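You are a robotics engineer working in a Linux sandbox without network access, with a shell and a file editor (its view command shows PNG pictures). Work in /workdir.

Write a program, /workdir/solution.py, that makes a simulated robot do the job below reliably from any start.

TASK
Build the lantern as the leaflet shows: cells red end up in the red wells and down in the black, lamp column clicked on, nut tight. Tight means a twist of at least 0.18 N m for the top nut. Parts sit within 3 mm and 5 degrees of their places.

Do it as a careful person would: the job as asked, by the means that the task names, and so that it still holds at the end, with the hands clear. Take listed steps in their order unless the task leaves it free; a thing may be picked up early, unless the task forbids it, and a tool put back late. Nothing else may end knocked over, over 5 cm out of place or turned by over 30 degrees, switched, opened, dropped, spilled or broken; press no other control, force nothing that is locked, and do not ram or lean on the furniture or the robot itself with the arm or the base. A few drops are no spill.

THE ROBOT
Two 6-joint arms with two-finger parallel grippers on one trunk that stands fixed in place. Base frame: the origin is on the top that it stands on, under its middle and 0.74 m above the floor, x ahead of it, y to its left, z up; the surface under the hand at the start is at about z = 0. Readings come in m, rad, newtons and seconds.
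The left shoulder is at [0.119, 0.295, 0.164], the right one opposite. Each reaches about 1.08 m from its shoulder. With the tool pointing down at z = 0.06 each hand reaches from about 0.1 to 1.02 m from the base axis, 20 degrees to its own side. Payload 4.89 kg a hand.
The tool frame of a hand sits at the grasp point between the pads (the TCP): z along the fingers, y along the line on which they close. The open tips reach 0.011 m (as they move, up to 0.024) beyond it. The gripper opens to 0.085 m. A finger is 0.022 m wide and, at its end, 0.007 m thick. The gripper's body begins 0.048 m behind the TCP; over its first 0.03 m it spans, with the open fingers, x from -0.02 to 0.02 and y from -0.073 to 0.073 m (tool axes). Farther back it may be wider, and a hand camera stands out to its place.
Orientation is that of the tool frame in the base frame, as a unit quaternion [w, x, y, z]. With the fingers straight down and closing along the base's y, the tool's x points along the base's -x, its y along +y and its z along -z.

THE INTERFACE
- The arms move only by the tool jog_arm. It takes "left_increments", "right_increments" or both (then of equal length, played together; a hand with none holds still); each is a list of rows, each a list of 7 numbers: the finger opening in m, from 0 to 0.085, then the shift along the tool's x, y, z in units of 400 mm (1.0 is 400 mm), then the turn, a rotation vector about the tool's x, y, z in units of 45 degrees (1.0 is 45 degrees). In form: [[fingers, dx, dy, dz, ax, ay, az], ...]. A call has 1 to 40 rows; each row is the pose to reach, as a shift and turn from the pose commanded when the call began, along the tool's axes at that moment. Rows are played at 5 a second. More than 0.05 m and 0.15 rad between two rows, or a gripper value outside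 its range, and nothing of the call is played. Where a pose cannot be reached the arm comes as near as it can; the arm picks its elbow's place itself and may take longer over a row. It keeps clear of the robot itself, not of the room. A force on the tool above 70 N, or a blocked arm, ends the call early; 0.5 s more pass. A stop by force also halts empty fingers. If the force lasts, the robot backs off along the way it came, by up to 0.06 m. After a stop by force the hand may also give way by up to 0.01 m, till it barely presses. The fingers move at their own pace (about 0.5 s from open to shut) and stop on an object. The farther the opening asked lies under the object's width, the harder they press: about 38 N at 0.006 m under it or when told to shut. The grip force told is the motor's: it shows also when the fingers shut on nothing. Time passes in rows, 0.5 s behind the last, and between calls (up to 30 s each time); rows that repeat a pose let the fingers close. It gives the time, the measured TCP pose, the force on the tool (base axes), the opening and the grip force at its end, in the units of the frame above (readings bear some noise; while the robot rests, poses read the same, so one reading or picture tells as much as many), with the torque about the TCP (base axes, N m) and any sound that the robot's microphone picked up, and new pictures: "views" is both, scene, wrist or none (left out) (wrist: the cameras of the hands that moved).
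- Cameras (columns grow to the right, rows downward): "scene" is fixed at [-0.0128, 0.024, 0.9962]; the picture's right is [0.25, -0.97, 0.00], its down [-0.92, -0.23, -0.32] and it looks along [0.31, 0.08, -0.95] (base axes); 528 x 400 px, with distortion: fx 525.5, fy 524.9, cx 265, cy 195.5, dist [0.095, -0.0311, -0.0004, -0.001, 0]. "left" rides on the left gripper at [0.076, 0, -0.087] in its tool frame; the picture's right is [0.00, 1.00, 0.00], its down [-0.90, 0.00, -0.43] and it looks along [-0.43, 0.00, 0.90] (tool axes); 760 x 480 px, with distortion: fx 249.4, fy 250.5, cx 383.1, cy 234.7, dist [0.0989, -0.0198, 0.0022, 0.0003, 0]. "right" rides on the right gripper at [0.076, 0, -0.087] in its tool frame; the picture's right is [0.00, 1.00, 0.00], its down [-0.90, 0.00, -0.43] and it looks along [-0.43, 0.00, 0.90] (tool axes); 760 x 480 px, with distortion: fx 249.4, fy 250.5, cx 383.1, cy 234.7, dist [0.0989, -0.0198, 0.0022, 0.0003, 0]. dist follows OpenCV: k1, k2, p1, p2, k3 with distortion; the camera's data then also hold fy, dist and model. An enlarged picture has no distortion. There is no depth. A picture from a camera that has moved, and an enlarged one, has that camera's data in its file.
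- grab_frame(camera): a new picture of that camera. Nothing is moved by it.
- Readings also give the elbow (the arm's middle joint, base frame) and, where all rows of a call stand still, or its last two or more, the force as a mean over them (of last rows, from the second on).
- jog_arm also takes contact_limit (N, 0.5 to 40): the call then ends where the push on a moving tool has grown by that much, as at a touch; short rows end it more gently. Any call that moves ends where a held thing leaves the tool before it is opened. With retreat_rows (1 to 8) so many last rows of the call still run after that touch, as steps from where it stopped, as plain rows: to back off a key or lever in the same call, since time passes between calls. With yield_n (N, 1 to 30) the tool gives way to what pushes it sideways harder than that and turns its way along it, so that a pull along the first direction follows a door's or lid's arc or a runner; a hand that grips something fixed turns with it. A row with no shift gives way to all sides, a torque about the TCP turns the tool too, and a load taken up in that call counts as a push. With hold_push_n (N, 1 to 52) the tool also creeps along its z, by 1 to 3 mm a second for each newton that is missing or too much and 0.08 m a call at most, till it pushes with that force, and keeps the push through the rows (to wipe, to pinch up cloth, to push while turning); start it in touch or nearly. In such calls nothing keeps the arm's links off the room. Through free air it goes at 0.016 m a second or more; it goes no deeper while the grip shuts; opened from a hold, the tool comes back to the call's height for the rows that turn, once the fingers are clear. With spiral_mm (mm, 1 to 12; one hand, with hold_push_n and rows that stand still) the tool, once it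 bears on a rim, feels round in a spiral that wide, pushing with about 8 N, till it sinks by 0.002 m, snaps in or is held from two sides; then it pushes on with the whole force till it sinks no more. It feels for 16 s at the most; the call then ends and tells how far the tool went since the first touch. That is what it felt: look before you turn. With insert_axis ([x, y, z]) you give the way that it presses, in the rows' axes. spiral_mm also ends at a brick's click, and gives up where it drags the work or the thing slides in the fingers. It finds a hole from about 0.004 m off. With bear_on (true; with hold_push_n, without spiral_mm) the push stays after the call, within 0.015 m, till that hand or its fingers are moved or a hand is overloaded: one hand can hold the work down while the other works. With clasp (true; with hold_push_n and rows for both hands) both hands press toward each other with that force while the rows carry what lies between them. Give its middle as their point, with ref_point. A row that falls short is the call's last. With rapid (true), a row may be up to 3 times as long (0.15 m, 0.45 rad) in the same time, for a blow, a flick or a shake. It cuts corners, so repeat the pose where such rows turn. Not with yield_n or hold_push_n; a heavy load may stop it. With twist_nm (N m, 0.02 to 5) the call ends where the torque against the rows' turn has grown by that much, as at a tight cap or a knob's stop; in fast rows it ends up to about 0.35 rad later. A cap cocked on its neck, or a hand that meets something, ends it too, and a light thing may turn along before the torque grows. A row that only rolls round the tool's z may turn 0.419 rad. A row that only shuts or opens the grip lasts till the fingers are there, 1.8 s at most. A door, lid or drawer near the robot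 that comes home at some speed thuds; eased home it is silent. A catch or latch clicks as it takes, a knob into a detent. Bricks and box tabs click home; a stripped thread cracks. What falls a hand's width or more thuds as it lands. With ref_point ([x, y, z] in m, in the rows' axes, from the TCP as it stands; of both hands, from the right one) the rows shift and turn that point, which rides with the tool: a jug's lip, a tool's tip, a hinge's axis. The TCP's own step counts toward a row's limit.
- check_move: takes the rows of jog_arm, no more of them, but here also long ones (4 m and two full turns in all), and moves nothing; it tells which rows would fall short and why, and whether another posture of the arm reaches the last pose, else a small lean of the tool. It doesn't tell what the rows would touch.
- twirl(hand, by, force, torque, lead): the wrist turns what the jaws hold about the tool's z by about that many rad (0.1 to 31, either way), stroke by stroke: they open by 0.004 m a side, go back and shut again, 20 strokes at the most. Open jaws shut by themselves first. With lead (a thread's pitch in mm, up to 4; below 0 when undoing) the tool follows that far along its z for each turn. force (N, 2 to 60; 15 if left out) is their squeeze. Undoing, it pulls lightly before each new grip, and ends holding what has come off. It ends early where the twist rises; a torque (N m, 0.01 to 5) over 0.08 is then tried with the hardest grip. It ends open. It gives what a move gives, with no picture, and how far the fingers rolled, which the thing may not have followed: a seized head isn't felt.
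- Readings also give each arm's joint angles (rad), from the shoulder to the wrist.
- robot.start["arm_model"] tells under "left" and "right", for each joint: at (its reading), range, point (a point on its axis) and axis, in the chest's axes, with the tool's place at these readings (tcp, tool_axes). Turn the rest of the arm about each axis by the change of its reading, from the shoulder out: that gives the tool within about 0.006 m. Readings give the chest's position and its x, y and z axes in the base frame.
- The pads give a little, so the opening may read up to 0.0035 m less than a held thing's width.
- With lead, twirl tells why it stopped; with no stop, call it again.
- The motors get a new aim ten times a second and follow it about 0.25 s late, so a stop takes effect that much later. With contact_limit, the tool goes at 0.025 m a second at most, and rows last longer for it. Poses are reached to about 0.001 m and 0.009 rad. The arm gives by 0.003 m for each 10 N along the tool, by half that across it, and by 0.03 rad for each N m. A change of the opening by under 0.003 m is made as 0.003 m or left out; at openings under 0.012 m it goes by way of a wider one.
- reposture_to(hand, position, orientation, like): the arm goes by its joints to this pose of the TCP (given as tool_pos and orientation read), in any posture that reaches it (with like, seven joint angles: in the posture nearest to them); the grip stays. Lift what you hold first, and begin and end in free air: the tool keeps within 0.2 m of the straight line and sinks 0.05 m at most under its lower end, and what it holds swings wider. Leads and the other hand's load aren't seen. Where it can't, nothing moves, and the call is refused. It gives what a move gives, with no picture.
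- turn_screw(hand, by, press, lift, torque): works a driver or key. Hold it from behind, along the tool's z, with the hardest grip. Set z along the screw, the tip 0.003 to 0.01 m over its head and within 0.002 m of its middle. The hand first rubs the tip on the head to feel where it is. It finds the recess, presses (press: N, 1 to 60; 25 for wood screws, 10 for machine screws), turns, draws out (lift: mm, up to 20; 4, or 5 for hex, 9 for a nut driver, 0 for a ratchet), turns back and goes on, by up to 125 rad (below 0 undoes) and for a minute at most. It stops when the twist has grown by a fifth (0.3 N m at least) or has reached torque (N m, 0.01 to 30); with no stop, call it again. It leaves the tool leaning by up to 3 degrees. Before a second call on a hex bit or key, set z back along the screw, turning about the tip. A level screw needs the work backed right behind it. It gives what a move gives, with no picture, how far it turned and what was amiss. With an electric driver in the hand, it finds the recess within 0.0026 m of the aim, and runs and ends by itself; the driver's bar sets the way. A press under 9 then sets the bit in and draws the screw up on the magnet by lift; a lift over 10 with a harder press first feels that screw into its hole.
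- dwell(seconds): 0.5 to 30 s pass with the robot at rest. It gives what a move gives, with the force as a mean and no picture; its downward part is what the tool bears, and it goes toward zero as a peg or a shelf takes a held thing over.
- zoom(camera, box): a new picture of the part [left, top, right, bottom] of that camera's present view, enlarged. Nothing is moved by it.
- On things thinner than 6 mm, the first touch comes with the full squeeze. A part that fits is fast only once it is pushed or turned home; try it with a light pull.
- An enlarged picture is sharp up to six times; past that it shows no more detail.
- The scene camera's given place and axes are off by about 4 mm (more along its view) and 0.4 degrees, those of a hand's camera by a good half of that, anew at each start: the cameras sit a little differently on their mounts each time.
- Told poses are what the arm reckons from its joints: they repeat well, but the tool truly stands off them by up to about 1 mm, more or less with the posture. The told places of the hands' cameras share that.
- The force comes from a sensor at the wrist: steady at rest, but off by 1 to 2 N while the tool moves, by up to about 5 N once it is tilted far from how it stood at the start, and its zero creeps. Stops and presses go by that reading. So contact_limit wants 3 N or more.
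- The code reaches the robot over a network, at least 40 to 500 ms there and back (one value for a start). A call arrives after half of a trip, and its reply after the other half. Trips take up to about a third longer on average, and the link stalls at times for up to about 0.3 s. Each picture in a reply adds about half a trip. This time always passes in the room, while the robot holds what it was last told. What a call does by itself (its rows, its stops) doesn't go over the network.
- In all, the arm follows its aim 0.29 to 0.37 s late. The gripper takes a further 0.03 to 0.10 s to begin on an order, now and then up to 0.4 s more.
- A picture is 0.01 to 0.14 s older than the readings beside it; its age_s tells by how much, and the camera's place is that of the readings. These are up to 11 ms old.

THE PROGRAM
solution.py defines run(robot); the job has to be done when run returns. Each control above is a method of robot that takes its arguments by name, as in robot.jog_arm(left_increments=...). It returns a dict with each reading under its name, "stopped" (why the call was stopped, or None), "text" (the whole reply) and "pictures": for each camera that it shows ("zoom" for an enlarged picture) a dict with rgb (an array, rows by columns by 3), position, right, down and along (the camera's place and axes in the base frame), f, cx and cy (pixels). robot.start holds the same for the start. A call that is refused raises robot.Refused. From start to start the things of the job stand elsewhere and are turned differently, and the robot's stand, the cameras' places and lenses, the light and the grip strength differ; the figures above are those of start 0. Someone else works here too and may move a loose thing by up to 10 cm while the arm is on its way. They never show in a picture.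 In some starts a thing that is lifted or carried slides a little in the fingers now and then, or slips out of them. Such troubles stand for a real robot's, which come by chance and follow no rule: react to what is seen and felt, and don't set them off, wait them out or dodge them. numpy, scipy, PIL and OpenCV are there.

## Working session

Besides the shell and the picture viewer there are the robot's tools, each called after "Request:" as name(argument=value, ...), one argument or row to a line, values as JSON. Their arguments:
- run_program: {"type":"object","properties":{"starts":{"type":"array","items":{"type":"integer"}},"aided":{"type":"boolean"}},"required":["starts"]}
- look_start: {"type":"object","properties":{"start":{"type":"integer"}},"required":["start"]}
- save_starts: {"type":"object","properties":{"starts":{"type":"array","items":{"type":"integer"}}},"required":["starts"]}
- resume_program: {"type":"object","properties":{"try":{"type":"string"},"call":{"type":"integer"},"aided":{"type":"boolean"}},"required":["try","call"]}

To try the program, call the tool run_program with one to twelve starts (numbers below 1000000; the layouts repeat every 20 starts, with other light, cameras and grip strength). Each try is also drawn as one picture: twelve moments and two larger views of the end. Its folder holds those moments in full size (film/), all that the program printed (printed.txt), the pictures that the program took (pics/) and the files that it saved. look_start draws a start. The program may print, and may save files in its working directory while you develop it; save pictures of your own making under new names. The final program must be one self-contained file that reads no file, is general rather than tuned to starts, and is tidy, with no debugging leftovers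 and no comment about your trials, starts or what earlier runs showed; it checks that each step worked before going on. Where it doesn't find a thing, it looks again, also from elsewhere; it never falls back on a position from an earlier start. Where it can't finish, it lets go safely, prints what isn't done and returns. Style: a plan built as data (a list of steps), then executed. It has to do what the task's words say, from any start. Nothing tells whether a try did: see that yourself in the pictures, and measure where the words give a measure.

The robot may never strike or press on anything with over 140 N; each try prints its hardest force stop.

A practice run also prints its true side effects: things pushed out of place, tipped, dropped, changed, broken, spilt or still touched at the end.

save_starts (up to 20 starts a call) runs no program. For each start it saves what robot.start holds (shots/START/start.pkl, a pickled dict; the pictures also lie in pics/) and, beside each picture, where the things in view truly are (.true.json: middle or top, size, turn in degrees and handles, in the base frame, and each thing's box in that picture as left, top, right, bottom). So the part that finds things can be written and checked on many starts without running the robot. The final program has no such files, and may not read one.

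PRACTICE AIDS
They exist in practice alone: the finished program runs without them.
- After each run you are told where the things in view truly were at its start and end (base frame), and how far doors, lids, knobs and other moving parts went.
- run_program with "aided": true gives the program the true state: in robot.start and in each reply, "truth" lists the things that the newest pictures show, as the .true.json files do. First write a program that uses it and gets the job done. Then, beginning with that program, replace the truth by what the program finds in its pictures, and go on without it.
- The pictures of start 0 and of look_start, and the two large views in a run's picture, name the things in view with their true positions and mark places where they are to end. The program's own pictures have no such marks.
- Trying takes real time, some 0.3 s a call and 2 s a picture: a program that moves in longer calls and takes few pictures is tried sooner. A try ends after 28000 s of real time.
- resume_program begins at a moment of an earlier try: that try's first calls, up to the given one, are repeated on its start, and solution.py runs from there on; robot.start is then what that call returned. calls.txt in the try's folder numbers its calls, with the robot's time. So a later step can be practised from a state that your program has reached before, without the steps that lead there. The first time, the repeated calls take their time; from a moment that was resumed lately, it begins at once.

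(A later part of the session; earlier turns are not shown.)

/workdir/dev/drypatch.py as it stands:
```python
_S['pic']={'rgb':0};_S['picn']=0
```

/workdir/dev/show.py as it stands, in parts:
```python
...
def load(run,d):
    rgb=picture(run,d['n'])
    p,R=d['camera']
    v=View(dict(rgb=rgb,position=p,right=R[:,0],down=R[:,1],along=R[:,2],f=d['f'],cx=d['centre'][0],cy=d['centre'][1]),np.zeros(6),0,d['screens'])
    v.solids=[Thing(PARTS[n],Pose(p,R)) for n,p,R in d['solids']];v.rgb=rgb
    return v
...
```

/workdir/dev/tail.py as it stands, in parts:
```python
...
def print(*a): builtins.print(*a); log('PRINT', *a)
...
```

```bash
cd /workdir && cat src/50_bench.py src/70_plan.py
```

```text
# ---------------------------------------------------------------- the bench: where things are

STANDING = vec(0.005, 0.005, 0.0001, 0.0005, 0.0005, 0.1)
ANY_HEIGHT = vec(0.005, 0.005, 0.005, 0.0005, 0.0005, 0.1)
IN_HAND = vec(0.004, 0.002, 0.004, 0.01, 0.05, 0.01)
GRAIN = 0.0012
SURVEY_TILES = ((0.22, 0.08), (0.36, 0.08), (0.22, 0.30), (0.36, 0.30))
CALIBRATION_VIEWS = ((0, -20, 0.31, -5), (90, 20, 0.31, 25), (160, 0, 0.3, 5), (-80, 10, 0.3, 15), (0, 0, 0.42, 20))


def clearest(sightings):
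    return max(sightings, key=lambda sighting: sighting.share, default=Sighting(None, 0.0))


def likely_places(views, edges, floor, most):
    """Where a thing with these edges may stand, the likeliest place first."""
    found = []
    for view in views:
        for score, pose in scan(view, edges, [upright(0, 0, floor)], most):
            if score > 0.4:
                sighting = view.fit(edges, pose, STANDING)
                found.append((score + sighting.share, sighting.pose))
    return [pose for quality, pose in sorted(found, key=lambda item: -item[0]) if quality > 1.2]


class Bench:
    def __init__(self, robot):
        self.robot = robot
        self.arms = [Arm(self, name) for name in ("left", "right")]
        self.base = Thing(BASE)
        self.parts = [Thing(part) for part in (COVER, HOOD, GLOBE, CELL, CELL, CELL, CELL, NUT, REFLECTOR, COLUMN)]
        self.leaflet = None
        self.homes = []

    def other(self, arm):
        return self.arms[arm is self.arms[0]]

    def known(self):
        return [thing for thing in [self.base] + self.parts if thing.pose]

    def loose(self, part=None):
        held = [arm.load for arm in self.arms]
        return [thing for thing in self.parts if not thing.fitted and thing not in held and (not part or thing.part.name == part.name)]

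    def fitted(self, part, well=None):
        return next((thing for thing in self.parts if thing.fitted and thing.part is part and thing.well == well), None)

    def room(self, arm, without=(), other_parked=False):
        """What this arm has to keep clear of."""
        other = self.other(arm)
        posts = [post for thing in self.known() if thing not in (arm.load, other.load, *without) for post in thing.part.posts(thing.pose)]
        posts += [(*thing.pose.p[:2], 0, 0) for thing in without]
        if self.leaflet is None:
            posts.append((0.6, 0, 0.3, LEAFLET_SIZE[2]))
        faces = np.zeros((0, 4)) if self.leaflet is None else leaflet_faces(self.leaflet)
        return Room(np.array(posts), np.vstack([MAST, other.body(PARKED if other_parked else other.posture)]), faces)

    def park(self):
        for arm in sorted(self.arms, key=lambda arm: -abs(arm.pose.p[1])):
            arm.park()

    # ---- from above

    def find_leaflet(self):
        poses = [upright(0.52, y, 0, np.radians(yaw)) for yaw in range(-30, 31, 2) for y in (-0.2, 0, 0.2)]
        shifts = grid([X, Y / 2], 0.2, 0.008)
        found = [arm.look(vec(0.4, -0.05 * arm.kinematics.side, 0.03), 0.36).search(LEAFLET_EDGES, poses, shifts, 0.008)[:1]
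                 for arm in self.arms]
        score, pose = max(sum(found, []), key=lambda item: item[0], default=(0, None))
        if score < 0.5:
            raise Trouble("the leaflet is not in sight")
        self.leaflet = pose

    def survey(self):
        """Finds the lantern and all loose parts anew, with both hands up."""
        self.park()
        views = [arm.look(vec(x, -y * arm.kinematics.side, 0.03), 0.13) for arm in self.arms for x, y in SURVEY_TILES]
        places = likely_places(views, self.lantern_edges(rough=True), 0, 2)
        if not places:
            raise Trouble("the base is not in sight")
        for thing in self.loose():
            thing.pose = None
        self.move_lantern(Pose(places[0].p, self.base.pose.R) if self.base.pose else places[0])
        for part in dict.fromkeys(thing.part for thing in self.loose()):
            for view in views:
                view.solids = self.known()
            things = [thing for thing in self.loose(part) if thing.part is part]
            for pose in likely_places(views, part.edges, TRAY_FLOOR, len(things) + 2):
                if things and self.vacant(pose, part):
                    things.pop(0).pose = pose

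    def vacant(self, pose, part):
        return all(norm((pose.p - thing.pose.p)[:2]) > 0.7 * (part.radius + thing.part.radius) for thing in self.known())

    # ---- from close by

    def calibrate(self, arm):
        """Learns how the hand's camera sits from several views of the red wells."""
        views, poses = [], []
        turns = np.radians(np.arange(0, 180, 5))
        for facing, *rest in CALIBRATION_VIEWS:
            target = self.base.pose.p + WELL_TOP / 1000 * UP
            try:
                arm.travel(viewpoint(target, facing * arm.kinematics.side, *rest))
            except NoWay:
                continue
            view = arm.look(target, 0.07)
            _, pose = view.search(BASE.edges, [upright(*self.base.pose.p, yaw) for yaw in turns], grid([X, Y], 0.016, 0.002), 0.002)[0]
            sighting = view.fit(RED_RIMS, view.fit(BASE.edges, pose, ANY_HEIGHT).pose, ANY_HEIGHT)
            if sighting.share > 0.6:
                views.append(view)
                poses.append(sighting.pose)
        if len(views) < 3:
            raise Trouble(f"the {arm.name} camera has too few good views of the base")
        mount, level, pose, misfit = fit_mount(views, poses)
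        if misfit > 0.6:
            raise Trouble(f"the {arm.name} camera's views of the base do not agree")
        arm.mount, arm.level, self.base.pose = mount, arm.level + level, pose
        arm.take_readings(arm.reply)

    def close_up(self, arm, thing, reach):
        view = arm.look(thing.middle(), np.hypot(thing.part.radius, thing.part.height / 2) + reach)
        view.solids = [other for other in self.known() if other is not thing and other.part is not GLOBE]
        return view

    def check_place(self, arm, thing, reach):
        """Measures where a standing part is, within reach of where it was."""
        view, edges = self.close_up(arm, thing, reach), thing.part.edges
        starts = [Pose(vec(*thing.pose.p[:2], floor), thing.pose.R) for floor in (TRAY_FLOOR, 0)]
        sighting = clearest(view.fit(edges, pose, ANY_HEIGHT) for _, pose in view.search(edges, starts, grid([X, Y], reach, GRAIN), GRAIN))
        if sighting.share < 0.45:
            raise Trouble(f"the {thing.part.name} is not where it was")
        thing.pose = sighting.pose

    def check_load(self, arm):
        """Measures how the load sits in the fingers."""
        thing, edges, side = arm.load, arm.load.part.edges, arm.pose.R[:, 1]
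        view, pads = self.close_up(arm, thing, 0.005), thing.pose.to_base(thing.part.grip * UP)
        ray = unit(pads - view.camera.p)
        poses = [thing.pose.turned(turn(side * np.radians(pitch)), pads).shifted(depth * ray)
                 for pitch in range(-15, 16, 5) for depth in (-0.005, 0, 0.005)]
        shifts = grid([np.cross(side, ray), side / 5], 0.009, GRAIN / 2)
        starts = [thing.pose] + [pose for _, pose in view.search(edges, poses, shifts, GRAIN / 2)[:4]]
        sighting = clearest(view.fit(edges, pose, IN_HAND, thing.pose) for pose in starts)
        if sighting.share < 0.4:
            raise Trouble(f"the {thing.part.name} sits badly in the {arm.name} hand")
        thing.pose = sighting.pose
        arm.grasp = arm.pose.inverse() @ thing.pose

    def check_top(self, arm, thing):
        """Measures where the top of a seated cell is."""
        view, edges = self.close_up(arm, thing, 0.01), thing.part.edges
        starts = view.search(edges, [upright(*thing.pose.p[:2], thing.part.seat)], grid([X, Y], 0.005, GRAIN / 2), GRAIN)
        sighting = clearest(view.fit(edges, pose, STANDING) for _, pose in starts)
        if sighting.share < 0.35:
            raise Trouble(f"the {thing.part.name} is not seen in its well")
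        thing.pose = upright(*sighting.pose.p)

    def lantern_edges(self, rough=False):
        """The edges by which the lantern is found as it now stands."""
        if self.fitted(HOOD):
            return HOODED_LANTERN
        if self.fitted(COVER):
            above = [(1000 * part.radius, 1000 * part.seat, 1000 * (part.seat + part.height))
                     for part in (COLUMN, REFLECTOR, GLOBE) if self.fitted(part)]
            return [Beside(edge, ((3, 86, 181), *above)) for edge in COVERED_LANTERN]
        return BASE_ROUND if rough else BASE.edges

    def move_lantern(self, pose):
        for thing in self.parts:
            if thing.fitted:
                thing.pose = pose @ self.base.pose.inverse() @ thing.pose
        self.base.pose = pose

    def check_base(self, arm, reach=0.008):
        """Measures where the lantern stands and, while its wells show, how it is turned."""
        base, edges = self.base, self.lantern_edges()
        view = arm.look(base.pose.p + (HOOD.seat if self.fitted(HOOD) else 0.035) * UP, 0.067 + reach)
        view.solids = [thing for thing in self.known()
                       if thing is not base and (not thing.fitted or thing.well is not None and not self.fitted(COVER))]
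        turns = [0] if self.fitted(COVER) else np.radians(np.arange(-90, 90, 5))
        starts = view.search(edges, [base.pose @ upright(0, 0, 0, yaw) for yaw in turns], grid([X, Y], reach, GRAIN), GRAIN)
        sighting = clearest(view.fit(edges, pose, STANDING) for _, pose in starts[:3])
        if sighting.share < 0.45:
            raise Trouble("the base is not where it was")
        self.move_lantern(upright(*sighting.pose.p[:2], 0, np.arctan2(sighting.pose.R[1, 0], sighting.pose.R[0, 0])))
# ---------------------------------------------------------------- the plan

ATTEMPTS = 5

PLAN = [
    ("raise the hands", raise_hands),
    ("find the leaflet", Bench.find_leaflet),
    ("find the parts", Bench.survey),
    ("calibrate the left camera", calibrate, 0),
    ("calibrate the right camera", calibrate, 1),
    ("cell into the first red well, red end up", fit_part, CELL, 0),
    ("cell into the second red well, red end up", fit_part, CELL, 180),
    ("cell into the first black well, red end down", fit_part, TURNED_CELL, 90),
    ("cell into the second black well, red end down", fit_part, TURNED_CELL, 270),
    ("cover over the cells", fit_part, COVER),
    ("lamp column clicked on", fit_part, COLUMN),
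    ("reflector on the column", fit_part, REFLECTOR),
    ("globe on the cover", fit_part, GLOBE),
    ("hood on the globe", fit_part, HOOD),
    ("nut run down the thread", run_down_nut),
    ("nut tight", tighten_nut),
    ("hands clear", Bench.park),
]


def carry_out(bench, what, action, *details):
    """Does one step of the plan, starting over when it goes wrong. Tells whether it is done."""
    for attempt in range(ATTEMPTS):
        try:
            if attempt:
                start_over(bench)
            action(bench, *details)
            return True
        except (Trouble, bench.robot.Refused) as trouble:
            print(f"{what}: {trouble}")
    return False


def run(robot):
    bench = Bench(robot)
    for index, step in enumerate(PLAN):
        if not carry_out(bench, *step):
            print("Not done:", "; ".join(what for what, *_ in PLAN[index:]))
            break
```

```bash
cd /workdir && cat src/60_skills.py
```

```text
# ---------------------------------------------------------------- handling the parts

FINGER_PLAY = 0.005
SQUEEZE = 0.008
HOVER = 0.045
OVER_ROD = ROD_TOP + 0.018
GRIP_PUSH = 23
SEAT_PLAY, TOP_PLAY = 0.0025, 0.0017
THREAD_PITCH = 0.001
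TIGHT, TIGHT_ENOUGH = 0.3, 0.24
SPINS = np.arange(-180, 180, 15)


def best(options, merits):
    """The option with the highest merit, and that merit."""
    return options[int(np.argmax(merits))], float(np.max(merits))


def grip_merits(bench, arm, thing, spins):
    """How well the arm can take a standing part with its camera facing each of these bearings."""
    part = thing.part
    grips = [upright(*thing.pose.p) @ part.grasp(spin).inverse() for spin in spins]
    room = bench.room(arm, [thing], other_parked=True)
    return arm.merit([(grip, grip.shifted(HOVER * UP)) for grip in grips], room, part.width + 2 * FINGER_PLAY)


def seat_place(bench, well):
    """Where a part goes: into the well at this bearing from the base's first red one, or (None) onto the rod."""
    return bench.base.pose.p if well is None else bench.base.pose.to_base(WELL_CIRCLE / 1000 * heading(well))


def seat_facing(bench, arm, part, well, near=None):
    """The bearing that suits the arm best for putting the part in its place, and its merit."""
    x, y, _ = seat_place(bench, well)
    spins = SPINS
    if well is not None:
        spins = np.degrees(np.arctan2(bench.base.pose.p[1] - y, bench.base.pose.p[0] - x)) + np.arange(-40, 41, 8)
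    options = [[upright(x, y, z) @ part.grasp(spin).inverse() for z in (part.seat, OVER_ROD)] for spin in spins]
    room = bench.room(arm, other_parked=True)
    if well is None:
        room.posts = room.posts[norm(room.posts[:, :2] - [x, y], axis=1) > 0.01].tolist() + [(x, y, 0.056, 0.03)]
    merits = arm.merit(options, room, part.width + 0.007)
    if near is not None:
        merits *= 1 + 0.1 * np.cos(np.radians(spins - near))
    return best(spins, merits)


def pick(bench, arm, thing, facing):
    """Takes a standing part, the camera facing about this way if there is room for that."""
    part = thing.part
    spin, merit = best(SPINS, grip_merits(bench, arm, thing, SPINS) * (1 + 0.1 * np.cos(np.radians(SPINS - facing))))
    if merit <= 0:
        raise NoWay(f"the {arm.name} hand has no room round the {part.name}")
    thing.pose = upright(*thing.pose.p, np.radians(spin))

    def grip():
        return upright(*thing.pose.p, np.radians(spin)) @ part.grasp(0).inverse()

    bench.other(arm).park()
    arm.set_fingers(part.width + 2 * FINGER_PLAY)
    arm.travel(grip().shifted(HOVER * UP))
    bench.check_place(arm, thing, 0.015)
    arm.line(grip().shifted((part.height - part.grip + 0.018) * UP))
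    if not arm.feel(grip()):
        raise Trouble(f"the fingers met something beside the {part.name}")
    bench.check_place(arm, thing, 0.004)
    arm.settle(grip(), 0.001)
    close_on(arm, thing)
    bench.homes.append(thing.pose.p)
    arm.line(arm.pose.shifted(0.02 * UP), stride=0.007)


def close_on(arm, thing):
    """Shuts the fingers on a thing that stands between them."""
    arm.set_fingers(thing.part.width - SQUEEZE)
    if abs(arm.gap - thing.part.width + 0.001) > 0.003:
        raise Trouble(f"the fingers did not close on the {thing.part.name}")
    arm.load, arm.grasp = thing, arm.pose.inverse() @ thing.pose
    arm.grasp.p[1] = 0


def let_go(arm, play=0.0035):
    thing, arm.load = arm.load, None
    arm.set_fingers(thing.part.width + 2 * play)


def end_for_end(thing):
    """The pose of a thing as seen from its other end."""
    return thing.pose @ Pose(thing.part.height * UP, turn(np.pi * Y))


def meeting(bench, giver, taker):
    """Poses low over the bench in which the two hands can hold the giver's load by its two ends."""
    thing, part = giver.load, giver.load.part
    other_end = Pose(part.height * UP, turn(np.pi * Y))
    room = replace(bench.room(giver), balls=MAST)

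    def hold(arm, grasp, pose):
        """The best grip on a part with this axis, the same grip drawn back, and their merit."""
        grips = [pose @ upright(0, 0, 0, spin) @ grasp.inverse() for spin in np.radians(SPINS[::2])]
        options = [(grip, grip.shifted(HOVER * pose.axis)) for grip in grips]
        return best(options, arm.merit(options, room, part.width + 0.02) * [0.9 + 0.1 * grip.R[2, 0] for grip in grips])

    chance, found = np.random.default_rng(0), []
    for height in np.arange(0.08, 0.4, 0.025):
        for _ in range(40):
            middle = vec(*np.clip(thing.pose.p[:2] + chance.uniform(-0.15, 0.15, 2), [0.2, -0.3], [0.45, 0.3]), height)
            axis = unit(-giver.kinematics.side * Y + chance.uniform(-1, 1, 3) * [1, 0, 0.6])
            pose = Pose(middle - part.height / 2 * axis, turn_between(UP, axis))
            (give, first), (take, second) = hold(giver, giver.grasp, pose), hold(taker, part.grasp(0), pose @ other_end)
            if first * second > 0:
                bodies = [np.array([arm.body(q) for q in arm.solve(poses)]) for arm, poses in ((giver, give), (taker, take[::-1]))]
                merit = first * second * np.clip(ball_gaps(*bodies).min() / 0.01 - 1, 0, 1)
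                if merit > 0:
                    found.append((merit - 2 * height, merit, give[0], take[0]))
        if any(merit > 0.7 for _, merit, *_ in found):
            break
    if not found:
        raise NoWay("the hands find no place to meet")
    return max(found, key=lambda item: item[0])[2:]


def turn_over(bench, giver, taker):
    """Passes a cell end to end from one hand to the other."""
    thing = giver.load
    give, take = meeting(bench, giver, taker)
    giver.travel(give)
    away = -thing.pose.axis
    taker.set_fingers(thing.part.width + 0.02)
    taker.travel(take.shifted(HOVER * away))
    bench.check_load(giver)
    turned = end_for_end(thing)
    facing = turned.R.T @ np.cross(take.R[:, 1], turned.axis)
    turned = turned @ upright(0, 0, 0, np.arctan2(facing[1], facing[0]))
    take = turned @ thing.part.grasp(0).inverse()
    taker.line(take.shifted(0.02 * away))
    if not taker.feel(take):
        raise Trouble("the hands met each other")
    taker.settle(take, 0.001)
    thing.part, thing.pose = TURNED_CELL if thing.part is CELL else CELL, turned
    giver.load = None
    close_on(taker, thing)
    giver.set_fingers(thing.part.width + 0.02)
    giver.line(giver.pose.shifted(-HOVER * away))
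    giver.park()


def set_down(bench, arm):
    """Stands the load on a place from which a part was taken before."""
    thing, part = arm.load, arm.load.part
    others = [other for other in bench.known() if other is not thing]
    homes = [home for home in bench.homes
             if all(norm((home - other.pose.p)[:2]) > part.radius + other.part.radius + 0.004 for other in others)]
    grips = [arm.holding(upright(*home, spin)) for home in homes for spin in np.radians(SPINS)]
    if not grips:
        raise NoWay(f"there is no free place for the {part.name}")
    room = bench.room(arm)
    grip, merit = best(grips, arm.merit([(grip, grip.shifted(HOVER * UP)) for grip in grips], room, part.width + 2 * FINGER_PLAY))
    arm.travel(grip.shifted(HOVER * UP))
    arm.feel(grip.shifted(-0.015 * UP))
    let_go(arm)
    arm.line(arm.pose.shifted(HOVER * UP))


def set_in(bench, arm, well, facing):
    """Lowers the load into a well or over the rod, as far as it goes in the fingers."""
    thing, part = arm.load, arm.load.part

    def at(height):
        return arm.holding(upright(*seat_place(bench, well)[:2], height, np.radians(facing)))

    arm.travel(at(OVER_ROD))
    bench.check_base(arm, 0.012)
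    bench.check_load(arm)
    arm.line(at(OVER_ROD))
    if well is not None:
        arm.line(at(part.seat + part.height + 0.018))
        bench.check_base(arm)
        bench.check_load(arm)
        arm.line(at(thing.pose.p[2]))
    arm.line(at(part.entry + 0.008))
    bench.check_load(arm)
    arm.settle(at(part.entry + 0.003))
    arm.heard.clear()
    arm.sink(thing.pose.p[2] - part.seat + 0.006, min(part.push, GRIP_PUSH), None if well is None else at(0).p)
    if thing.pose.p[2] > part.entry - 0.0015:
        raise Trouble(f"the {part.name} does not go in")
    thing.fitted, thing.well = True, well


def press_home(bench, arm, thing):
    """Presses on the top of a part with the finger tips, drawing a cell upright as it does. Gives the height of its foot."""
    part, R = thing.part, arm.pose.R
    top = thing.pose.p + part.height * UP
    edge = tip_reach(part.spread) * R[:, 2] - FINGER_WIDTH / 2 * np.clip(R[2, 0] / 0.05, -1, 1) * R[:, 0]
    arm.line(Pose(vec(*arm.pose.p[:2], (top - edge)[2] + 0.008), R))
    arm.set_fingers(part.spread)
    arm.settle(Pose(top - edge + 0.005 * UP, R), 0.001)
    over = None if thing.well is None else seat_place(bench, thing.well) - edge
    return arm.sink(top[2] - part.height - part.seat + 0.012, part.push, over) + edge[2] - part.height


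def back_off(arm):
    arm.line(arm.pose.shifted(max(0.05, ROD_TOP + 0.05 - arm.pose.p[2]) * UP))


def fetch(bench, part, well):
    """Gets such a part, the right way up, into the hand that is best placed to fit it. Gives that arm and its bearing."""
    options = []
    for arm in bench.arms:
        facing, merit = seat_facing(bench, arm, part, well)
        for thing in bench.loose(part):
            if thing.pose:
                picker = arm if thing.part is part else bench.other(arm)
                mine, others = (grip_merits(bench, hand, thing, SPINS).max() for hand in (picker, bench.other(picker)))
                options.append((merit * mine * (1.2 - 0.2 * others) * (1 if picker is arm else 0.5), arm, picker, thing, facing))
    merit, arm, picker, thing, facing = max(options, key=lambda option: option[0], default=(0,) * 5)
    if merit <= 0:
        raise Trouble(f"no {part.name} is in sight and in reach")
    pick(bench, picker, thing, facing if picker is arm else 90 * picker.kinematics.side)
    if picker is not arm:
        turn_over(bench, picker, arm)
    return arm, facing


def reach_for(bench, thing):
    """Brings an open hand down round a part that is on the lantern already. Gives that arm."""
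    part = thing.part
    options = [(arm, *seat_facing(bench, arm, part, thing.well)) for arm in bench.arms]
    arm, facing, _ = max(options, key=lambda option: option[2] * (1 - option[0].pose.p[2]))

    def at(height):
        return upright(*seat_place(bench, thing.well)[:2], height) @ part.grasp(facing).inverse()

    bench.other(arm).park()
    arm.set_fingers(part.width + 2 * FINGER_PLAY)
    arm.travel(at(OVER_ROD))
    bench.check_base(arm, 0.012)
    arm.settle(at(OVER_ROD), 0.001)
    thing.pose = upright(*seat_place(bench, thing.well)[:2], thing.pose.p[2])
    if not arm.feel(at(thing.pose.p[2])):
        raise Trouble(f"the fingers met something beside the {part.name}")
    return arm


def bring(bench, part, well=None):
    """Gets the part onto the lantern, if it is not there yet, and a hand to it. Gives the part and the arm."""
    thing = bench.fitted(part, well)
    if thing:
        return thing, reach_for(bench, thing)
    arm, facing = fetch(bench, part, well)
    set_in(bench, arm, well, facing)
    return arm.load, arm


def check_seat(bench, arm, thing):
    """Presses the part home and makes sure that it sits at its height."""
    thing.pose.p[2] = press_home(bench, arm, thing)
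    back_off(arm)
    error = thing.pose.p[2] - thing.part.seat
    if abs(error) > SEAT_PLAY:
        thing.fitted = error > 0
        raise Trouble(f"the {thing.part.name} is {1000 * error:.1f} mm off its seat")


def check_upright(bench, arm, cell):
    """Makes sure that the top of a cell stands over its well."""
    for _ in range(3):
        bench.check_base(arm)
        bench.check_top(arm, cell)
        if norm((cell.pose.p - seat_place(bench, cell.well))[:2]) < TOP_PLAY:
            return
        check_seat(bench, arm, cell)
    raise Trouble("the cell leans in its well")


def fit_part(bench, part, well=None):
    thing, arm = bring(bench, part, well)
    if arm.load:
        let_go(arm)
    check_seat(bench, arm, thing)
    if well is not None:
        check_upright(bench, arm, thing)
    if part is COLUMN and not any("snap" in sound or "click" in sound for sound in arm.heard):
        raise Trouble("the lamp column did not click")


def run_down_nut(bench):
    nut, arm = bring(bench, NUT)
    arm.load = None
    for _ in range(3):
        if arm.twirl(6 * np.pi, THREAD_PITCH, 0.08):
            break
    nut.pose = upright(*arm.pose.p[:2], NUT.seat + 0.002)
    check_seat(bench, arm, nut)


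def tighten_nut(bench):
    """Turns the nut against its seat in small steps, bearing down so that the lantern does not turn along."""
    nut, arm = bring(bench, NUT)
    start, twists = arm.pose.turned(turn(0.3 * UP), arm.pose.p), [0]
    for _ in range(5):
        arm.line(start)
        zero = arm.torque[2]
        arm.set_fingers(NUT.width - SQUEEZE)
        relief = arm.bear(0.004, 14)
        for _ in range(8):
            arm.jog([arm.pose.turned(turn(-0.08 * UP), arm.pose.p)] * 2)
            twists.append(arm.torque[2] - zero)
            if twists[-1] > TIGHT:
                break
        arm.line(arm.pose.shifted(relief))
        arm.set_fingers(NUT.width + 2 * FINGER_PLAY)
        if twists[-1] > TIGHT:
            break
    back_off(arm)
    if sorted(twists)[-2] < TIGHT_ENOUGH and twists[-1] <= TIGHT:
        raise Trouble("the nut does not get tight")


def raise_hands(bench):
    for arm in bench.arms:
        arm.line(arm.pose.shifted(max(0, 0.38 - arm.pose.p[2]) * UP), stride=0.04)
    bench.park()


def calibrate(bench, index):
    bench.calibrate(bench.arms[index])
    bench.park()


def start_over(bench):
    """Takes the hands out of whatever they were at, puts down what they hold and looks at everything anew."""
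    for arm in bench.arms:
        if not arm.load and arm.pose.p[2] < 0.25:
            arm.set_fingers(max(arm.opening, arm.gap + 0.007))
            arm.feel(arm.pose.shifted(-HOVER * arm.pose.axis), 10)
    for arm in bench.arms:
        if arm.load:
            if norm((arm.load.pose.p - bench.base.pose.p)[:2]) < BASE.radius:
                arm.line(arm.pose.shifted(max(0, OVER_ROD - arm.load.pose.p[2]) * UP))
            bench.other(arm).park()
            set_down(bench, arm)
    bench.survey()
```

```bash
cd /workdir && cat build.sh dev/p1.py dev/tail.py dev/sum.sh dev/resume.sh dev/st.py dev/ed.py dev/show.py
```

```text
#!/bin/bash
# build.sh final | dev [extra files]
cd /workdir
if [ "$1" = final ]; then cat src/*.py > solution.py; else shift; cat src/*.py "$@" dev/tail.py > solution.py; fi
python3 -m py_compile solution.py && wc -l solution.py
# dev: state dumps and truth logs round every step; resumes from an embedded state
def truth(bench):
    cam = min(bench.arms, key=lambda a: a.pose.p[2]).name
    if 'truth' not in bench.robot.start or not bench.base.pose: return
    T = bench.robot.grab_frame(camera=cam).get('truth', [])
    log('   TRUTH', ' | '.join(f"{t['name'][-6:]}{(np.array(t['centre'][:2])*1000).round()}{(np.array(t['foot_top_z'])*1000).round()}t{t['tilt']}y{t['yaw']}" for t in T if 'tilt' in t and 'tray' not in t['name'] and 'leaflet' not in t['name'] and np.hypot(*(np.array(t['centre'][:2]) - bench.base.pose.p[:2])) < 0.06))
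_carry_out, _run0, _Bench = carry_out, run, Bench
def carry_out(bench, what, *rest):
    dump_state(bench, what)
    r = _carry_out(bench, what, *rest)
    truth(bench)
    if what == PLAN[-1][0]: dump_state(bench, 'end')
    return r
def run(robot):
    global PLAN
    if '_STATE' in globals():
        tag, bench = load_state(robot)
        PLAN = PLAN[[s[0][:4] if tag[:4] == "nut " and tag not in [q[0] for q in PLAN] else s[0] for s in PLAN].index(tag[:4] if tag not in [q[0] for q in PLAN] else tag):]
        Bench.__new__ = lambda cls, r: bench
        Bench.__init__ = lambda self, r: None
    _run0(robot)


# ================= dev logging
import builtins, time, pickle, traceback, functools
np.set_printoptions(precision=2, suppress=True, linewidth=220)
_LOG = open('log.txt', 'w')
def log(*a): builtins.print(*a, file=_LOG, flush=True)
def print(*a): builtins.print(*a); log('PRINT', *a)
_S = dict(n=0, depth=0, t=0, views=[])
def _ps(p): return 'None' if p is None else f"{p.p*1000} tilt{np.degrees(np.arctan2(p.axis[:2], abs(p.axis[2])))}{'v' if p.axis[2]<0 else ''}"
class Spy:
    def __init__(s, r): s.r = r; s.start = r.start; s.Refused = r.Refused
    def __getattr__(s, name):
        def call(**k):
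            _S['n'] += 1
            rep = getattr(s.r, name)(**k)
            if name not in ('zoom', 'grab_frame'):
                _S['t'] = rep.get('t', 0)
                for h in ('left', 'right'):
                    if h + '_increments' in k or k.get('hand') == h or name == 'dwell':
                        o = {a: b for a, b in k.items() if 'increments' not in a}
                        extra = {a: b for a, b in rep.items() if not a.startswith(('left', 'right', 'chest')) and a not in ('t', 'text', 'pictures', 'truth', 'head pan, tilt') and not a.startswith('stop')}
                        log(f"      #{_S['n']} t{_S['t']:.0f} {name} {h[0]} x{len(k.get(h+'_increments', []))} {o or ''} p{np.array(rep[h+'_tool_pos'])*1000} F{np.array(rep[h+'_contact_force'])} T{np.array(rep[h+'_torque'])*100} gap{rep[h+'_finger_gap']*1000:.1f}/{rep[h+'_grasp_force']} {(rep['stopped'] or '').replace('the force on the tool changed by as much as was asked','touch').split('; the commanded pose')[0]} {extra or ''}")
                if name != 'jog_arm' or 'hold_push_n' in k: log('        TEXT', [l for l in rep.get('text', '').split('\n') if not l.startswith(('left_', 'right_', 'chest', 't:'))])
            else:
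                _S['pic'] = rep['pictures'].get('zoom'); _S['picn'] = _S['n']; _S['truth'] = rep.get('truth')
            return rep
        return call
def _trace(owner, name, show=None):
    f = getattr(owner, name) if isinstance(owner, type) else globals()[name]
    @functools.wraps(f)
    def g(*a, **k):
        d = [getattr(x, 'name', None) or (x.part.name if isinstance(x, Thing) else round(x, 3) if isinstance(x, (int, float)) else '') for x in a]
        t = time.process_time()
        if not show: log('  ' * _S['depth'] + name, *[x for x in d if x != ''])
        _S['depth'] += 1
        try: r = f(*a, **k)
        except Trouble as e: log('  ' * _S['depth'] + '!!', name, e); raise
        finally: _S['depth'] -= 1
        if show: log('  ' * _S['depth'] + name, *[x for x in d if x != ''], show(a, r), f'cpu{time.process_time()-t:.1f}')
        return r
    if isinstance(owner, type): setattr(owner, name, g)
    else: globals()[name] = g
_fit = View.fit
def _fit2(self, edges, pose, slack, expected=None):
    r = _fit(self, edges, pose, slack, expected); _S['fit'] = r
    if _S.get('keep'): _S['views'].append(dict(n=_S['picn'], tag=_S['keep'], edges=repr(edges), start=(pose.p, pose.R), expected=expected and (expected.p, expected.R), pose=(r.pose.p, r.pose.R), share=r.share, slack=slack,
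        camera=(self.camera.p, self.camera.R), f=self.f, centre=self.centre, screens=self.screens, solids=[(s.part.name, s.pose.p, s.pose.R) for s in self.solids], truth=_S.get('truth')))
    _S['share'] = max(_S.get('share', 0), r.share)
    return r
View.fit = _fit2
def _keeping(name):
    f = getattr(Bench, name)
    def g(*a, **k):
        _S['keep'] = name; _S['share'] = 0
        try: return f(*a, **k)
        except Trouble: log(f"   pic#{_S['picn']} share {_S['share']:.2f}"); raise
        finally: _S['keep'] = None
    setattr(Bench, name, g)
for _n in dir(Bench):
    if _n.startswith('check_'): _keeping(_n)
_sh = lambda: f"pic#{_S['picn']} share {_S['share']:.2f}"
_trace(Bench, 'check_place', lambda a, r: f"{_sh()} {_ps(a[2].pose)}")
_trace(Bench, 'check_base', lambda a, r: f"{_sh()} {_ps(a[0].base.pose)} yaw {np.degrees(rotvec_of(a[0].base.pose.R)[2]):.1f}")
_trace(Bench, 'check_top', lambda a, r: f"{_sh()} off {(a[2].pose.p - seat_place(a[0], a[2].well))[:2]*1000}")
def _off(arm):
    d = arm.load.part.grasp(0).inverse() @ arm.grasp
    return f"off{(d.to_base(arm.load.part.grip*UP)-arm.load.part.grip*UP)*1000} rot{np.degrees(rotvec_of(d.R))}"
_trace(Bench, 'check_load', lambda a, r: f"{_sh()} {_off(a[1])}")
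_trace(Bench, 'calibrate', lambda a, r: f"{a[1].mount[:3]*1000} level {a[1].level*1000:.2f} {_ps(a[0].base.pose)}")
_trace(Bench, 'survey', lambda a, r: ' | '.join(f"{t.part.name} {t.pose and (t.pose.p*1000).round()}{'' if not t.pose or t.pose.axis[2]>0.98 else t.pose.axis}" for t in [a[0].base] + a[0].loose()))
_trace(Bench, 'find_leaflet', lambda a, r: _ps(a[0].leaflet))
_trace(None, 'meeting', lambda a, r: f"{r[0].p*1000}{r[0].axis} {r[1].p*1000}{r[1].axis}")
for _n in ('fetch', 'pick', 'turn_over', 'set_in', 'let_go', 'set_down', 'start_over'): _trace(None, _n)
PLAN = [(w, getattr(Bench, f.__name__) if f.__qualname__.startswith('Bench') else f, *r) for w, f, *r in PLAN]
_trace(Arm, 'feel', lambda a, r: f"{r} {a[0].load and _ps(a[0].load.pose)}")
_trace(Arm, 'sink', lambda a, r: f"{r*1000:.1f} {a[0].load and _ps(a[0].load.pose)}")
_trace(None, 'press_home', lambda a, r: f"foot {r*1000:.1f}")
_trace(Arm, 'route', lambda a, r: f"{len(r)} legs")
_jog = Arm.jog
def _jog2(self, poses, **k):
    p0 = self.pose.p; r = _jog(self, poses, **k)
    if norm(poses[-1].p - p0) > 0: log(f"         step{(poses[-1].p-p0)*1000} err{(self.pose.p-poses[-1].p)*1000} aerr{np.degrees(rotvec_of(self.pose.R@poses[-1].R.T))}")
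    return r
Arm.jog = _jog2
_PARTS = dict(BASE=BASE, CELL=CELL, TURNED_CELL=TURNED_CELL, COVER=COVER, COLUMN=COLUMN, REFLECTOR=REFLECTOR, GLOBE=GLOBE, HOOD=HOOD, NUT=NUT)
_STATES = {}
def _enc(v, b):
    if isinstance(v, Pose): return ('Pose', v.p.copy(), v.R.copy())
    if isinstance(v, Part): return ('Part', [k for k, p in _PARTS.items() if p is v][0])
    if isinstance(v, Thing): return ('Thing', ([b.base] + b.parts).index(v))
    return ('raw', v)
def _dec(v, b):
    return Pose(v[1], v[2]) if v[0] == 'Pose' else _PARTS[v[1]] if v[0] == 'Part' else ([b.base] + b.parts)[v[1]] if v[0] == 'Thing' else v[1]
def _owners(b): return [b, *b.arms, b.base, *b.parts]
def dump_state(b, tag):
    skip = ('robot', 'bench', 'arms', 'parts', 'base', 'kinematics', 'reply')
    st = [{k: _enc(v, b) for k, v in vars(o).items() if k not in skip} for o in _owners(b)]
    for d in st:
        if 'lens' in d: d['lens'] = ('raw', dict(d['lens'][1], rgb=np.zeros(d['lens'][1]['rgb'].shape[:2] + (0,))))
    _STATES[_S['n']] = pickle.dumps((tag, st)); log(f"STATE {_S['n']} {tag}")
    pickle.dump(_STATES, open('states.pkl', 'wb'))
def load_state(robot):
    import base64
    tag, st = pickle.loads(base64.b64decode(_STATE)); _S['n'] = _STATE_N
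    robot.start['pictures'] = {h: st[1 + i]['lens'][1] for i, h in enumerate(('left', 'right'))}
    b = Bench(robot)
    for o, d in zip(_owners(b), st):
        for k, v in d.items(): setattr(o, k, _dec(v, b))
    for a in b.arms: a.take_readings(robot.start)
    return tag, b
_run = run
def run(robot):
    try: _run(Spy(robot))
    except Exception: log(traceback.format_exc()); builtins.print('CRASH', traceback.format_exc()[-300:])
    finally: pickle.dump(_S['views'], open('views.pkl', 'wb'))
#!/bin/bash
grep -v -E "^ +(#|step|route|feel|TEXT)" $1/log.txt | cut -c1-${2:-200}
#!/bin/bash
# resume.sh run call extra.py : builds a dev solution that starts from a dumped state
cd /workdir
python3 -c "
import pickle,base64
print('_STATE_N = $2');print('_STATE =',repr(base64.b64encode(pickle.load(open('runs/$1/states.pkl','rb'))[$2])))" > /tmp/state.py
./build.sh dev /tmp/state.py ${@:3}
"""offline: a bench rebuilt from a dumped state"""
import sys,os,pickle,types,glob,numpy as np
sys.path.insert(0,'/workdir/dev')
m=types.ModuleType('sol');sys.modules['sol']=m;G=m.__dict__
os.makedirs('/tmp/fk',exist_ok=True);os.chdir('/tmp/fk')
exec(compile(''.join(open(f).read() for f in sorted(glob.glob('/workdir/src/*.py')))+open('/workdir/dev/tail.py').read(),'sol','exec'),G)
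os.chdir('/workdir')
from fake import Fake
def bench_at(run,tagstart):
    n=int(run.split('start')[1])%20
    S=pickle.load(open(run+'/states.pkl','rb'))
    tag,st=[pickle.loads(v) for v in S.values() if pickle.loads(v)[0].startswith(tagstart)][0]
    b=G['Bench'](Fake(n,G))
    for o,d in zip(G['_owners'](b),st):
        for k,v in d.items(): setattr(o,k,G['_dec'](v,b))
    return b
def sub(path, a, b):
    path='/workdir/'+path
    s=open(path).read(); assert s.count(a)==1,(path,a,s.count(a)); open(path,'w').write(s.replace(a,b))
def between(path, start, end, new):
    """replaces from start up to (not including) end; end None = end of file"""
    path='/workdir/'+path
    s=open(path).read(); assert s.count(start)==1,(path,start,s.count(start)); i=s.index(start)
    j=len(s) if end is None else s.index(end,i+len(start))
    open(path,'w').write(s[:i]+new+s[j:])
"""show.py run_dir pic_numbers... : draws the best fit of those pictures into m.png"""
import sys,glob,pickle,numpy as np,cv2
from PIL import Image
for f in sorted(glob.glob('/workdir/src/[1-5]*.py')): exec(open(f).read())
PARTS={p.name:p for p in(BASE,CELL,COVER,COLUMN,REFLECTOR,GLOBE,HOOD,NUT)}
def picture(run,n):
    calls=[int(l.split()[0]) for l in open(run+'/calls.txt') if 'zoom' in l]
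    files=sorted(glob.glob(run+'/pics/*_zoom.png'),key=lambda f:int(f.split('/')[-1].split('_')[0]))
    calls=calls[len(calls)-len(files):]
    return np.array(Image.open(files[calls.index(n)]).convert('RGB'))
def load(run,d):
    rgb=picture(run,d['n'])
    p,R=d['camera']
    v=View(dict(rgb=rgb,position=p,right=R[:,0],down=R[:,1],along=R[:,2],f=d['f'],cx=d['centre'][0],cy=d['centre'][1]),np.zeros(6),0,d['screens'])
    v.solids=[Thing(PARTS[n],Pose(p,R)) for n,p,R in d['solids']];v.rgb=rgb
    return v
def best_of(run):
    B={}
    for d in pickle.load(open(run+'/views.pkl','rb')):
        if d['n'] not in B or d['share']>B[d['n']]['share']: B[d['n']]=d
    return B
def draw(v,E,pose,text=''):
    im=v.rgb.copy();o,_=v.outline(E,pose,72)
    for u,c in zip(v.project(pose.to_base(o.points)),o.cues): cv2.circle(im,tuple((u*16).astype(int).tolist()),24,[(0,255,255),(0,80,255),(255,255,0)][c],-1,cv2.LINE_AA,4)
    cv2.putText(im,text,(5,25),0,0.8,(255,255,255),2)
    return im
def sheet(ims,cols=3,scale=0.8,out='/workdir/m.png'):
    ims=ims+[0*ims[0]]*(-len(ims)%cols)
    im=np.vstack([np.hstack(ims[i:i+cols]) for i in range(0,len(ims),cols)])
    Image.fromarray(cv2.resize(im,None,fx=scale,fy=scale,interpolation=cv2.INTER_AREA)).save(out)
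if __name__=='__main__':
    run=sys.argv[1];B=best_of(run);ims=[]
    for n in map(int,sys.argv[2:]):
        if n in B:
            d=B[n];ims.append(draw(load(run,d),eval(d['edges']),Pose(*d['pose']),f"{n} {d['share']:.2f}"))
        else: ims.append(picture(run,n))
    sheet(ims,min(3,len(ims)) if len(ims)!=4 else 2,0.66 if len(ims)>4 or len(ims)==3 else 1)
```

```bash
cd /workdir && cat dev/fake.py dev/dry.py; nproc; python3 - <<'E'
import pickle,numpy as np
L=pickle.load(open('/workdir/dev/layouts.pkl','rb'))
print(type(L), len(L))
x=L[0]
print(x if not isinstance(x,dict) else {k:(v if not hasattr(v,'shape') else v.round(3)) for k,v in x.items()})
E
```

```text
import pickle,json,numpy as np
from scipy.spatial.transform import Rotation as Ro
def truth_of(s):
    T={}
    for c in ['scene','left','right']:
        for t in json.load(open(f'/workdir/shots/{s}/pics/000_{c}.true.json'))['things']: T[(t['name'],tuple(t['centre']))]=t
    return list(T.values())
class Fake:
    Refused=type('Refused',(Exception,),{})
    def __init__(s,n,G):
        s.start=pickle.load(open(f'/workdir/shots/{n}/start.pkl','rb'));s.start['truth']=truth_of(n);s.st=dict(s.start);s.G=G;s.rows=0;s.calls=0
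        s.K={h:G['Kinematics'](s.start['arm_model'][h],s.start['chest position']) for h in('left','right')}
    def pose(s,h):
        q=s.st[h+'_orientation'];return np.array(s.st[h+'_tool_pos']),Ro.from_quat([*q[1:],q[0]]).as_matrix()
    def jog_arm(s,**k):
        s.calls+=1
        for h in('left','right'):
            rows=k.get(h+'_increments')
            if rows is None: continue
            assert 1<=len(rows)<=40; s.rows+=len(rows)
            p,R=s.pose(h);lp,lR=p,R
            for r in rows:
                np_=p+R@np.array(r[1:4])*0.4;nR=R@Ro.from_rotvec(np.array(r[4:])*np.pi/4).as_matrix()
                assert np.linalg.norm(np_-lp)<0.05 and Ro.from_matrix(lR.T@nR).magnitude()<0.15,(np.linalg.norm(np_-lp),Ro.from_matrix(lR.T@nR).magnitude())
                lp,lR=np_,nR
            q=s.K[h].inverse(lp[None],lR[None])[0];assert not np.isnan(q).any()
            x=Ro.from_matrix(lR).as_quat()
            s.st=dict(s.st,**{h+'_tool_pos':list(lp),h+'_orientation':[x[3],*x[:3]],h+'_joint angles':[q[0],q[1],0,*q[2:]],h+'_finger_gap':rows[-1][0]},stopped=None)
        return s.st
    def zoom(s,camera,box):
        assert 0<=box[0]<box[2]<=760 and 0<=box[1]<box[3]<=480,box
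        p,R=s.pose(camera);A=R@s.G['CAMERA_AXES'];z=760/(box[2]-box[0])
        return dict(pictures=dict(zoom=dict(rgb=np.zeros((480,760,3),np.uint8),position=p+R@s.G['CAMERA_PLACE'],right=A[:,0],down=A[:,1],along=A[:,2],f=249.4*z,cx=(383-box[0])*z,cy=(235-box[1])*z)))
    def grab_frame(s,camera): return dict(truth=s.start['truth'])
if __name__=='__main__':
    import sys,runpy,os
    os.makedirs('/tmp/fk',exist_ok=True);os.chdir('/tmp/fk')
    for n in map(int,sys.argv[1:]):
        G=runpy.run_path('/workdir/solution.py');f=Fake(n,G);G['run'](f);print(n,f.calls,f.rows,[l for l in open('log.txt') if 'arm' in l])
import sys,os,pickle,time,numpy as np
sys.path.insert(0,'/workdir/dev')
from fake import Fake
L=pickle.load(open('/workdir/dev/layouts.pkl','rb'))
NAMES={'base':'lantern base','cell':'lantern cell','cover':'cell cover','lamp column':'lamp column','reflector':'reflector cone','globe':'lantern globe','hood':'lantern hood','nut':'top nut'}
class F2(Fake):
    def jog_arm(s,**k):
        old={h:s.st[h+'_finger_gap'] for h in('left','right')}
        st=super().jog_arm(**k)
        for h in old:
            if h+'_increments' in k:
                g=k[h+'_increments'][-1][0]
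                for w in (0.026,0.032,0.021,0.04,0.0575,0.03,0.0295):
                    if abs(g-(w-s.G['SQUEEZE']))<1e-6: st[h+'_finger_gap']=w-0.001
        return st
def go(n):
    d=f'/tmp/fk/{n}';os.makedirs(d,exist_ok=True);os.chdir(d)
    G={'__name__':'sol'};import types;m=types.ModuleType('sol');sys.modules['sol']=m;G=m.__dict__;exec(compile(open('/workdir/solution.py').read(),'solution.py','exec'),G)
    B=G['Bench'];up=G['upright'];T=L[n]
    def leaflet(s):
        t=[t for t in T if 'leaflet' in t['name']][0];p=up(*t['centre'][:2],0,np.radians(t['yaw']+90));s.leaflet=p.shifted(-0.0965*p.R[:,0])
    def survey(s):
        s.park();used=[]
        if s.base.pose: return
        for th in [s.base]+s.parts:
            t=[t for t in T if t['name']==NAMES[th.part.name] and not any(t is u for u in used)][0];used.append(t)
            th.pose=up(*t['centre'][:2],0 if th is s.base else 0.006,np.radians(t['yaw']+45))
    B.find_leaflet=leaflet;B.survey=survey
    for k in dir(B):
        if k.startswith('check_') or k=='calibrate': setattr(B,k,lambda *a,**k:None)
    def press(arm,f):
        arm.line(arm.pose.shifted(G['UP']*(arm.load.part.seat-arm.load.pose.p[2])))
    G['press']=press
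    if os.path.exists('/workdir/dev/drypatch.py'): exec(open('/workdir/dev/drypatch.py').read(),G)
    f=F2(n,G);t=time.time();G['run'](f)
    lines=open('log.txt').read().split('\n')
    return f"{n} calls {f.calls} rows {f.rows} {time.time()-t:.0f}s "+' '.join(l.split()[1][0] for l in lines if l.strip().startswith(('pick ','set_in ')))+' '+' '.join(l.split('[')[1].split()[-1].strip(']') for l in lines if l.strip().startswith('meeting'))+' '+' / '.join([l.strip() for l in lines if '!!' in l][:3])
if __name__=='__main__':
    from multiprocessing import Pool
    with Pool(2) as p:
        for r in p.imap(go,[int(a) for a in sys.argv[1:]] or range(20)): print(r,flush=True)
2
<class 'dict'> 20
[{'name': 'lantern base', 'centre': [0.258, 0.071, 0.091], 'size': [0.112, 0.112, 0.181], 'yaw': -7.0, 'tilt': 0, 'foot_top_z': [0.0, 0.181], 'box': [357, 4, 446, 116]}, {'name': 'lantern leaflet', 'centre': [0.579, 0.132, 0.133], 'size': [0.42, 0.193, 0.265], 'yaw': -82.0, 'tilt': 0, 'foot_top_z': [0.0, 0.265], 'box': [283, 203, 651, 452]}, {'name': 'lantern cell', 'centre': [np.float64(0.21), np.float64(0.335), 0.031], 'size': [0.026, 0.026, 0.05], 'yaw': 180.0, 'tilt': 0, 'foot_top_z': [0.006, 0.056], 'box': [604, -18, 668, 28]}, {'name': 'lantern cell', 'centre': [np.float64(0.21), np.float64(0.275), 0.031], 'size': [0.026, 0.026, 0.05], 'yaw': 180.0, 'tilt': 0, 'foot_top_z': [0.006, 0.056], 'box': [554, -16, 608, 31]}, {'name': 'lantern cell', 'centre': [np.float64(0.27), np.float64(0.335), 0.031], 'size': [0.026, 0.026, 0.05], 'yaw': 180.0, 'tilt': 0, 'foot_top_z': [0.006, 0.056], 'box': [585, 53, 640, 86]}, {'name': 'lantern cell', 'centre': [np.float64(0.27), np.float64(0.275), 0.031], 'size': [0.026, 0.026, 0.05], 'yaw': 180.0, 'tilt': 0, 'foot_top_z': [0.006, 0.056], 'box':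 [539, 56, 586, 88]}, {'name': 'reflector cone', 'centre': [np.float64(0.24), np.float64(0.22), 0.014], 'size': [0.04, 0.04, 0.016], 'yaw': 180.0, 'tilt': 0, 'foot_top_z': [0.006, 0.022], 'box': [499, 25, 537, 68]}, {'name': 'lamp column', 'centre': [np.float64(0.33), np.float64(0.335), 0.026], 'size': [0.022, 0.021, 0.04], 'yaw': 180.0, 'tilt': 0, 'foot_top_z': [0.006, 0.046], 'box': [569, 114, 610, 134]}, {'name': 'top nut', 'centre': [np.float64(0.33), np.float64(0.235), 0.014], 'size': [0.03, 0.03, 0.015], 'yaw': 180.0, 'tilt': 0, 'foot_top_z': [0.006, 0.021], 'box': [497, 114, 524, 138]}, {'name': 'cell tray', 'centre': [np.float64(0.27), np.float64(0.28), 0.007], 'size': [0.19, 0.2, 0.014], 'yaw': -90.0, 'tilt': 0, 'foot_top_z': [0.0, 0.014], 'box': [469, -19, 667, 155]}, {'name': 'cell cover', 'centre': [np.float64(0.237), np.float64(-0.092), 0.032], 'size': [0.112, 0.112, 0.052], 'yaw': 180.0, 'tilt': 0, 'foot_top_z': [0.006, 0.058], 'box': [214, -14, 321, 98]}, {'name': 'lantern globe', 'centre': [np.float64(0.235), np.float64(-0.215), 0.044], 'size': [0.058, 0.057, 0.075], 'yaw': 180.0, 'tilt': 0, 'foot_top_z': [0.006, 0.081], 'box': [90, -19, 204, 69]}, {'name': 'lantern hood', 'centre': [np.float64(0.361), np.float64(-0.13), 0.022], 'size': [0.096, 0.094, 0.031], 'yaw': 180.0, 'tilt': 0, 'foot_top_z': [0.006, 0.037], 'box': [232, 112, 300, 181]}, {'name': 'globe tray', 'centre': [np.float64(0.295), np.float64(-0.15), 0.007], 'size': [0.25, 0.25, 0.014], 'yaw': -90.0, 'tilt': 0, 'foot_top_z': [0.0, 0.014], 'box': [103, -19, 340, 187]}]
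```

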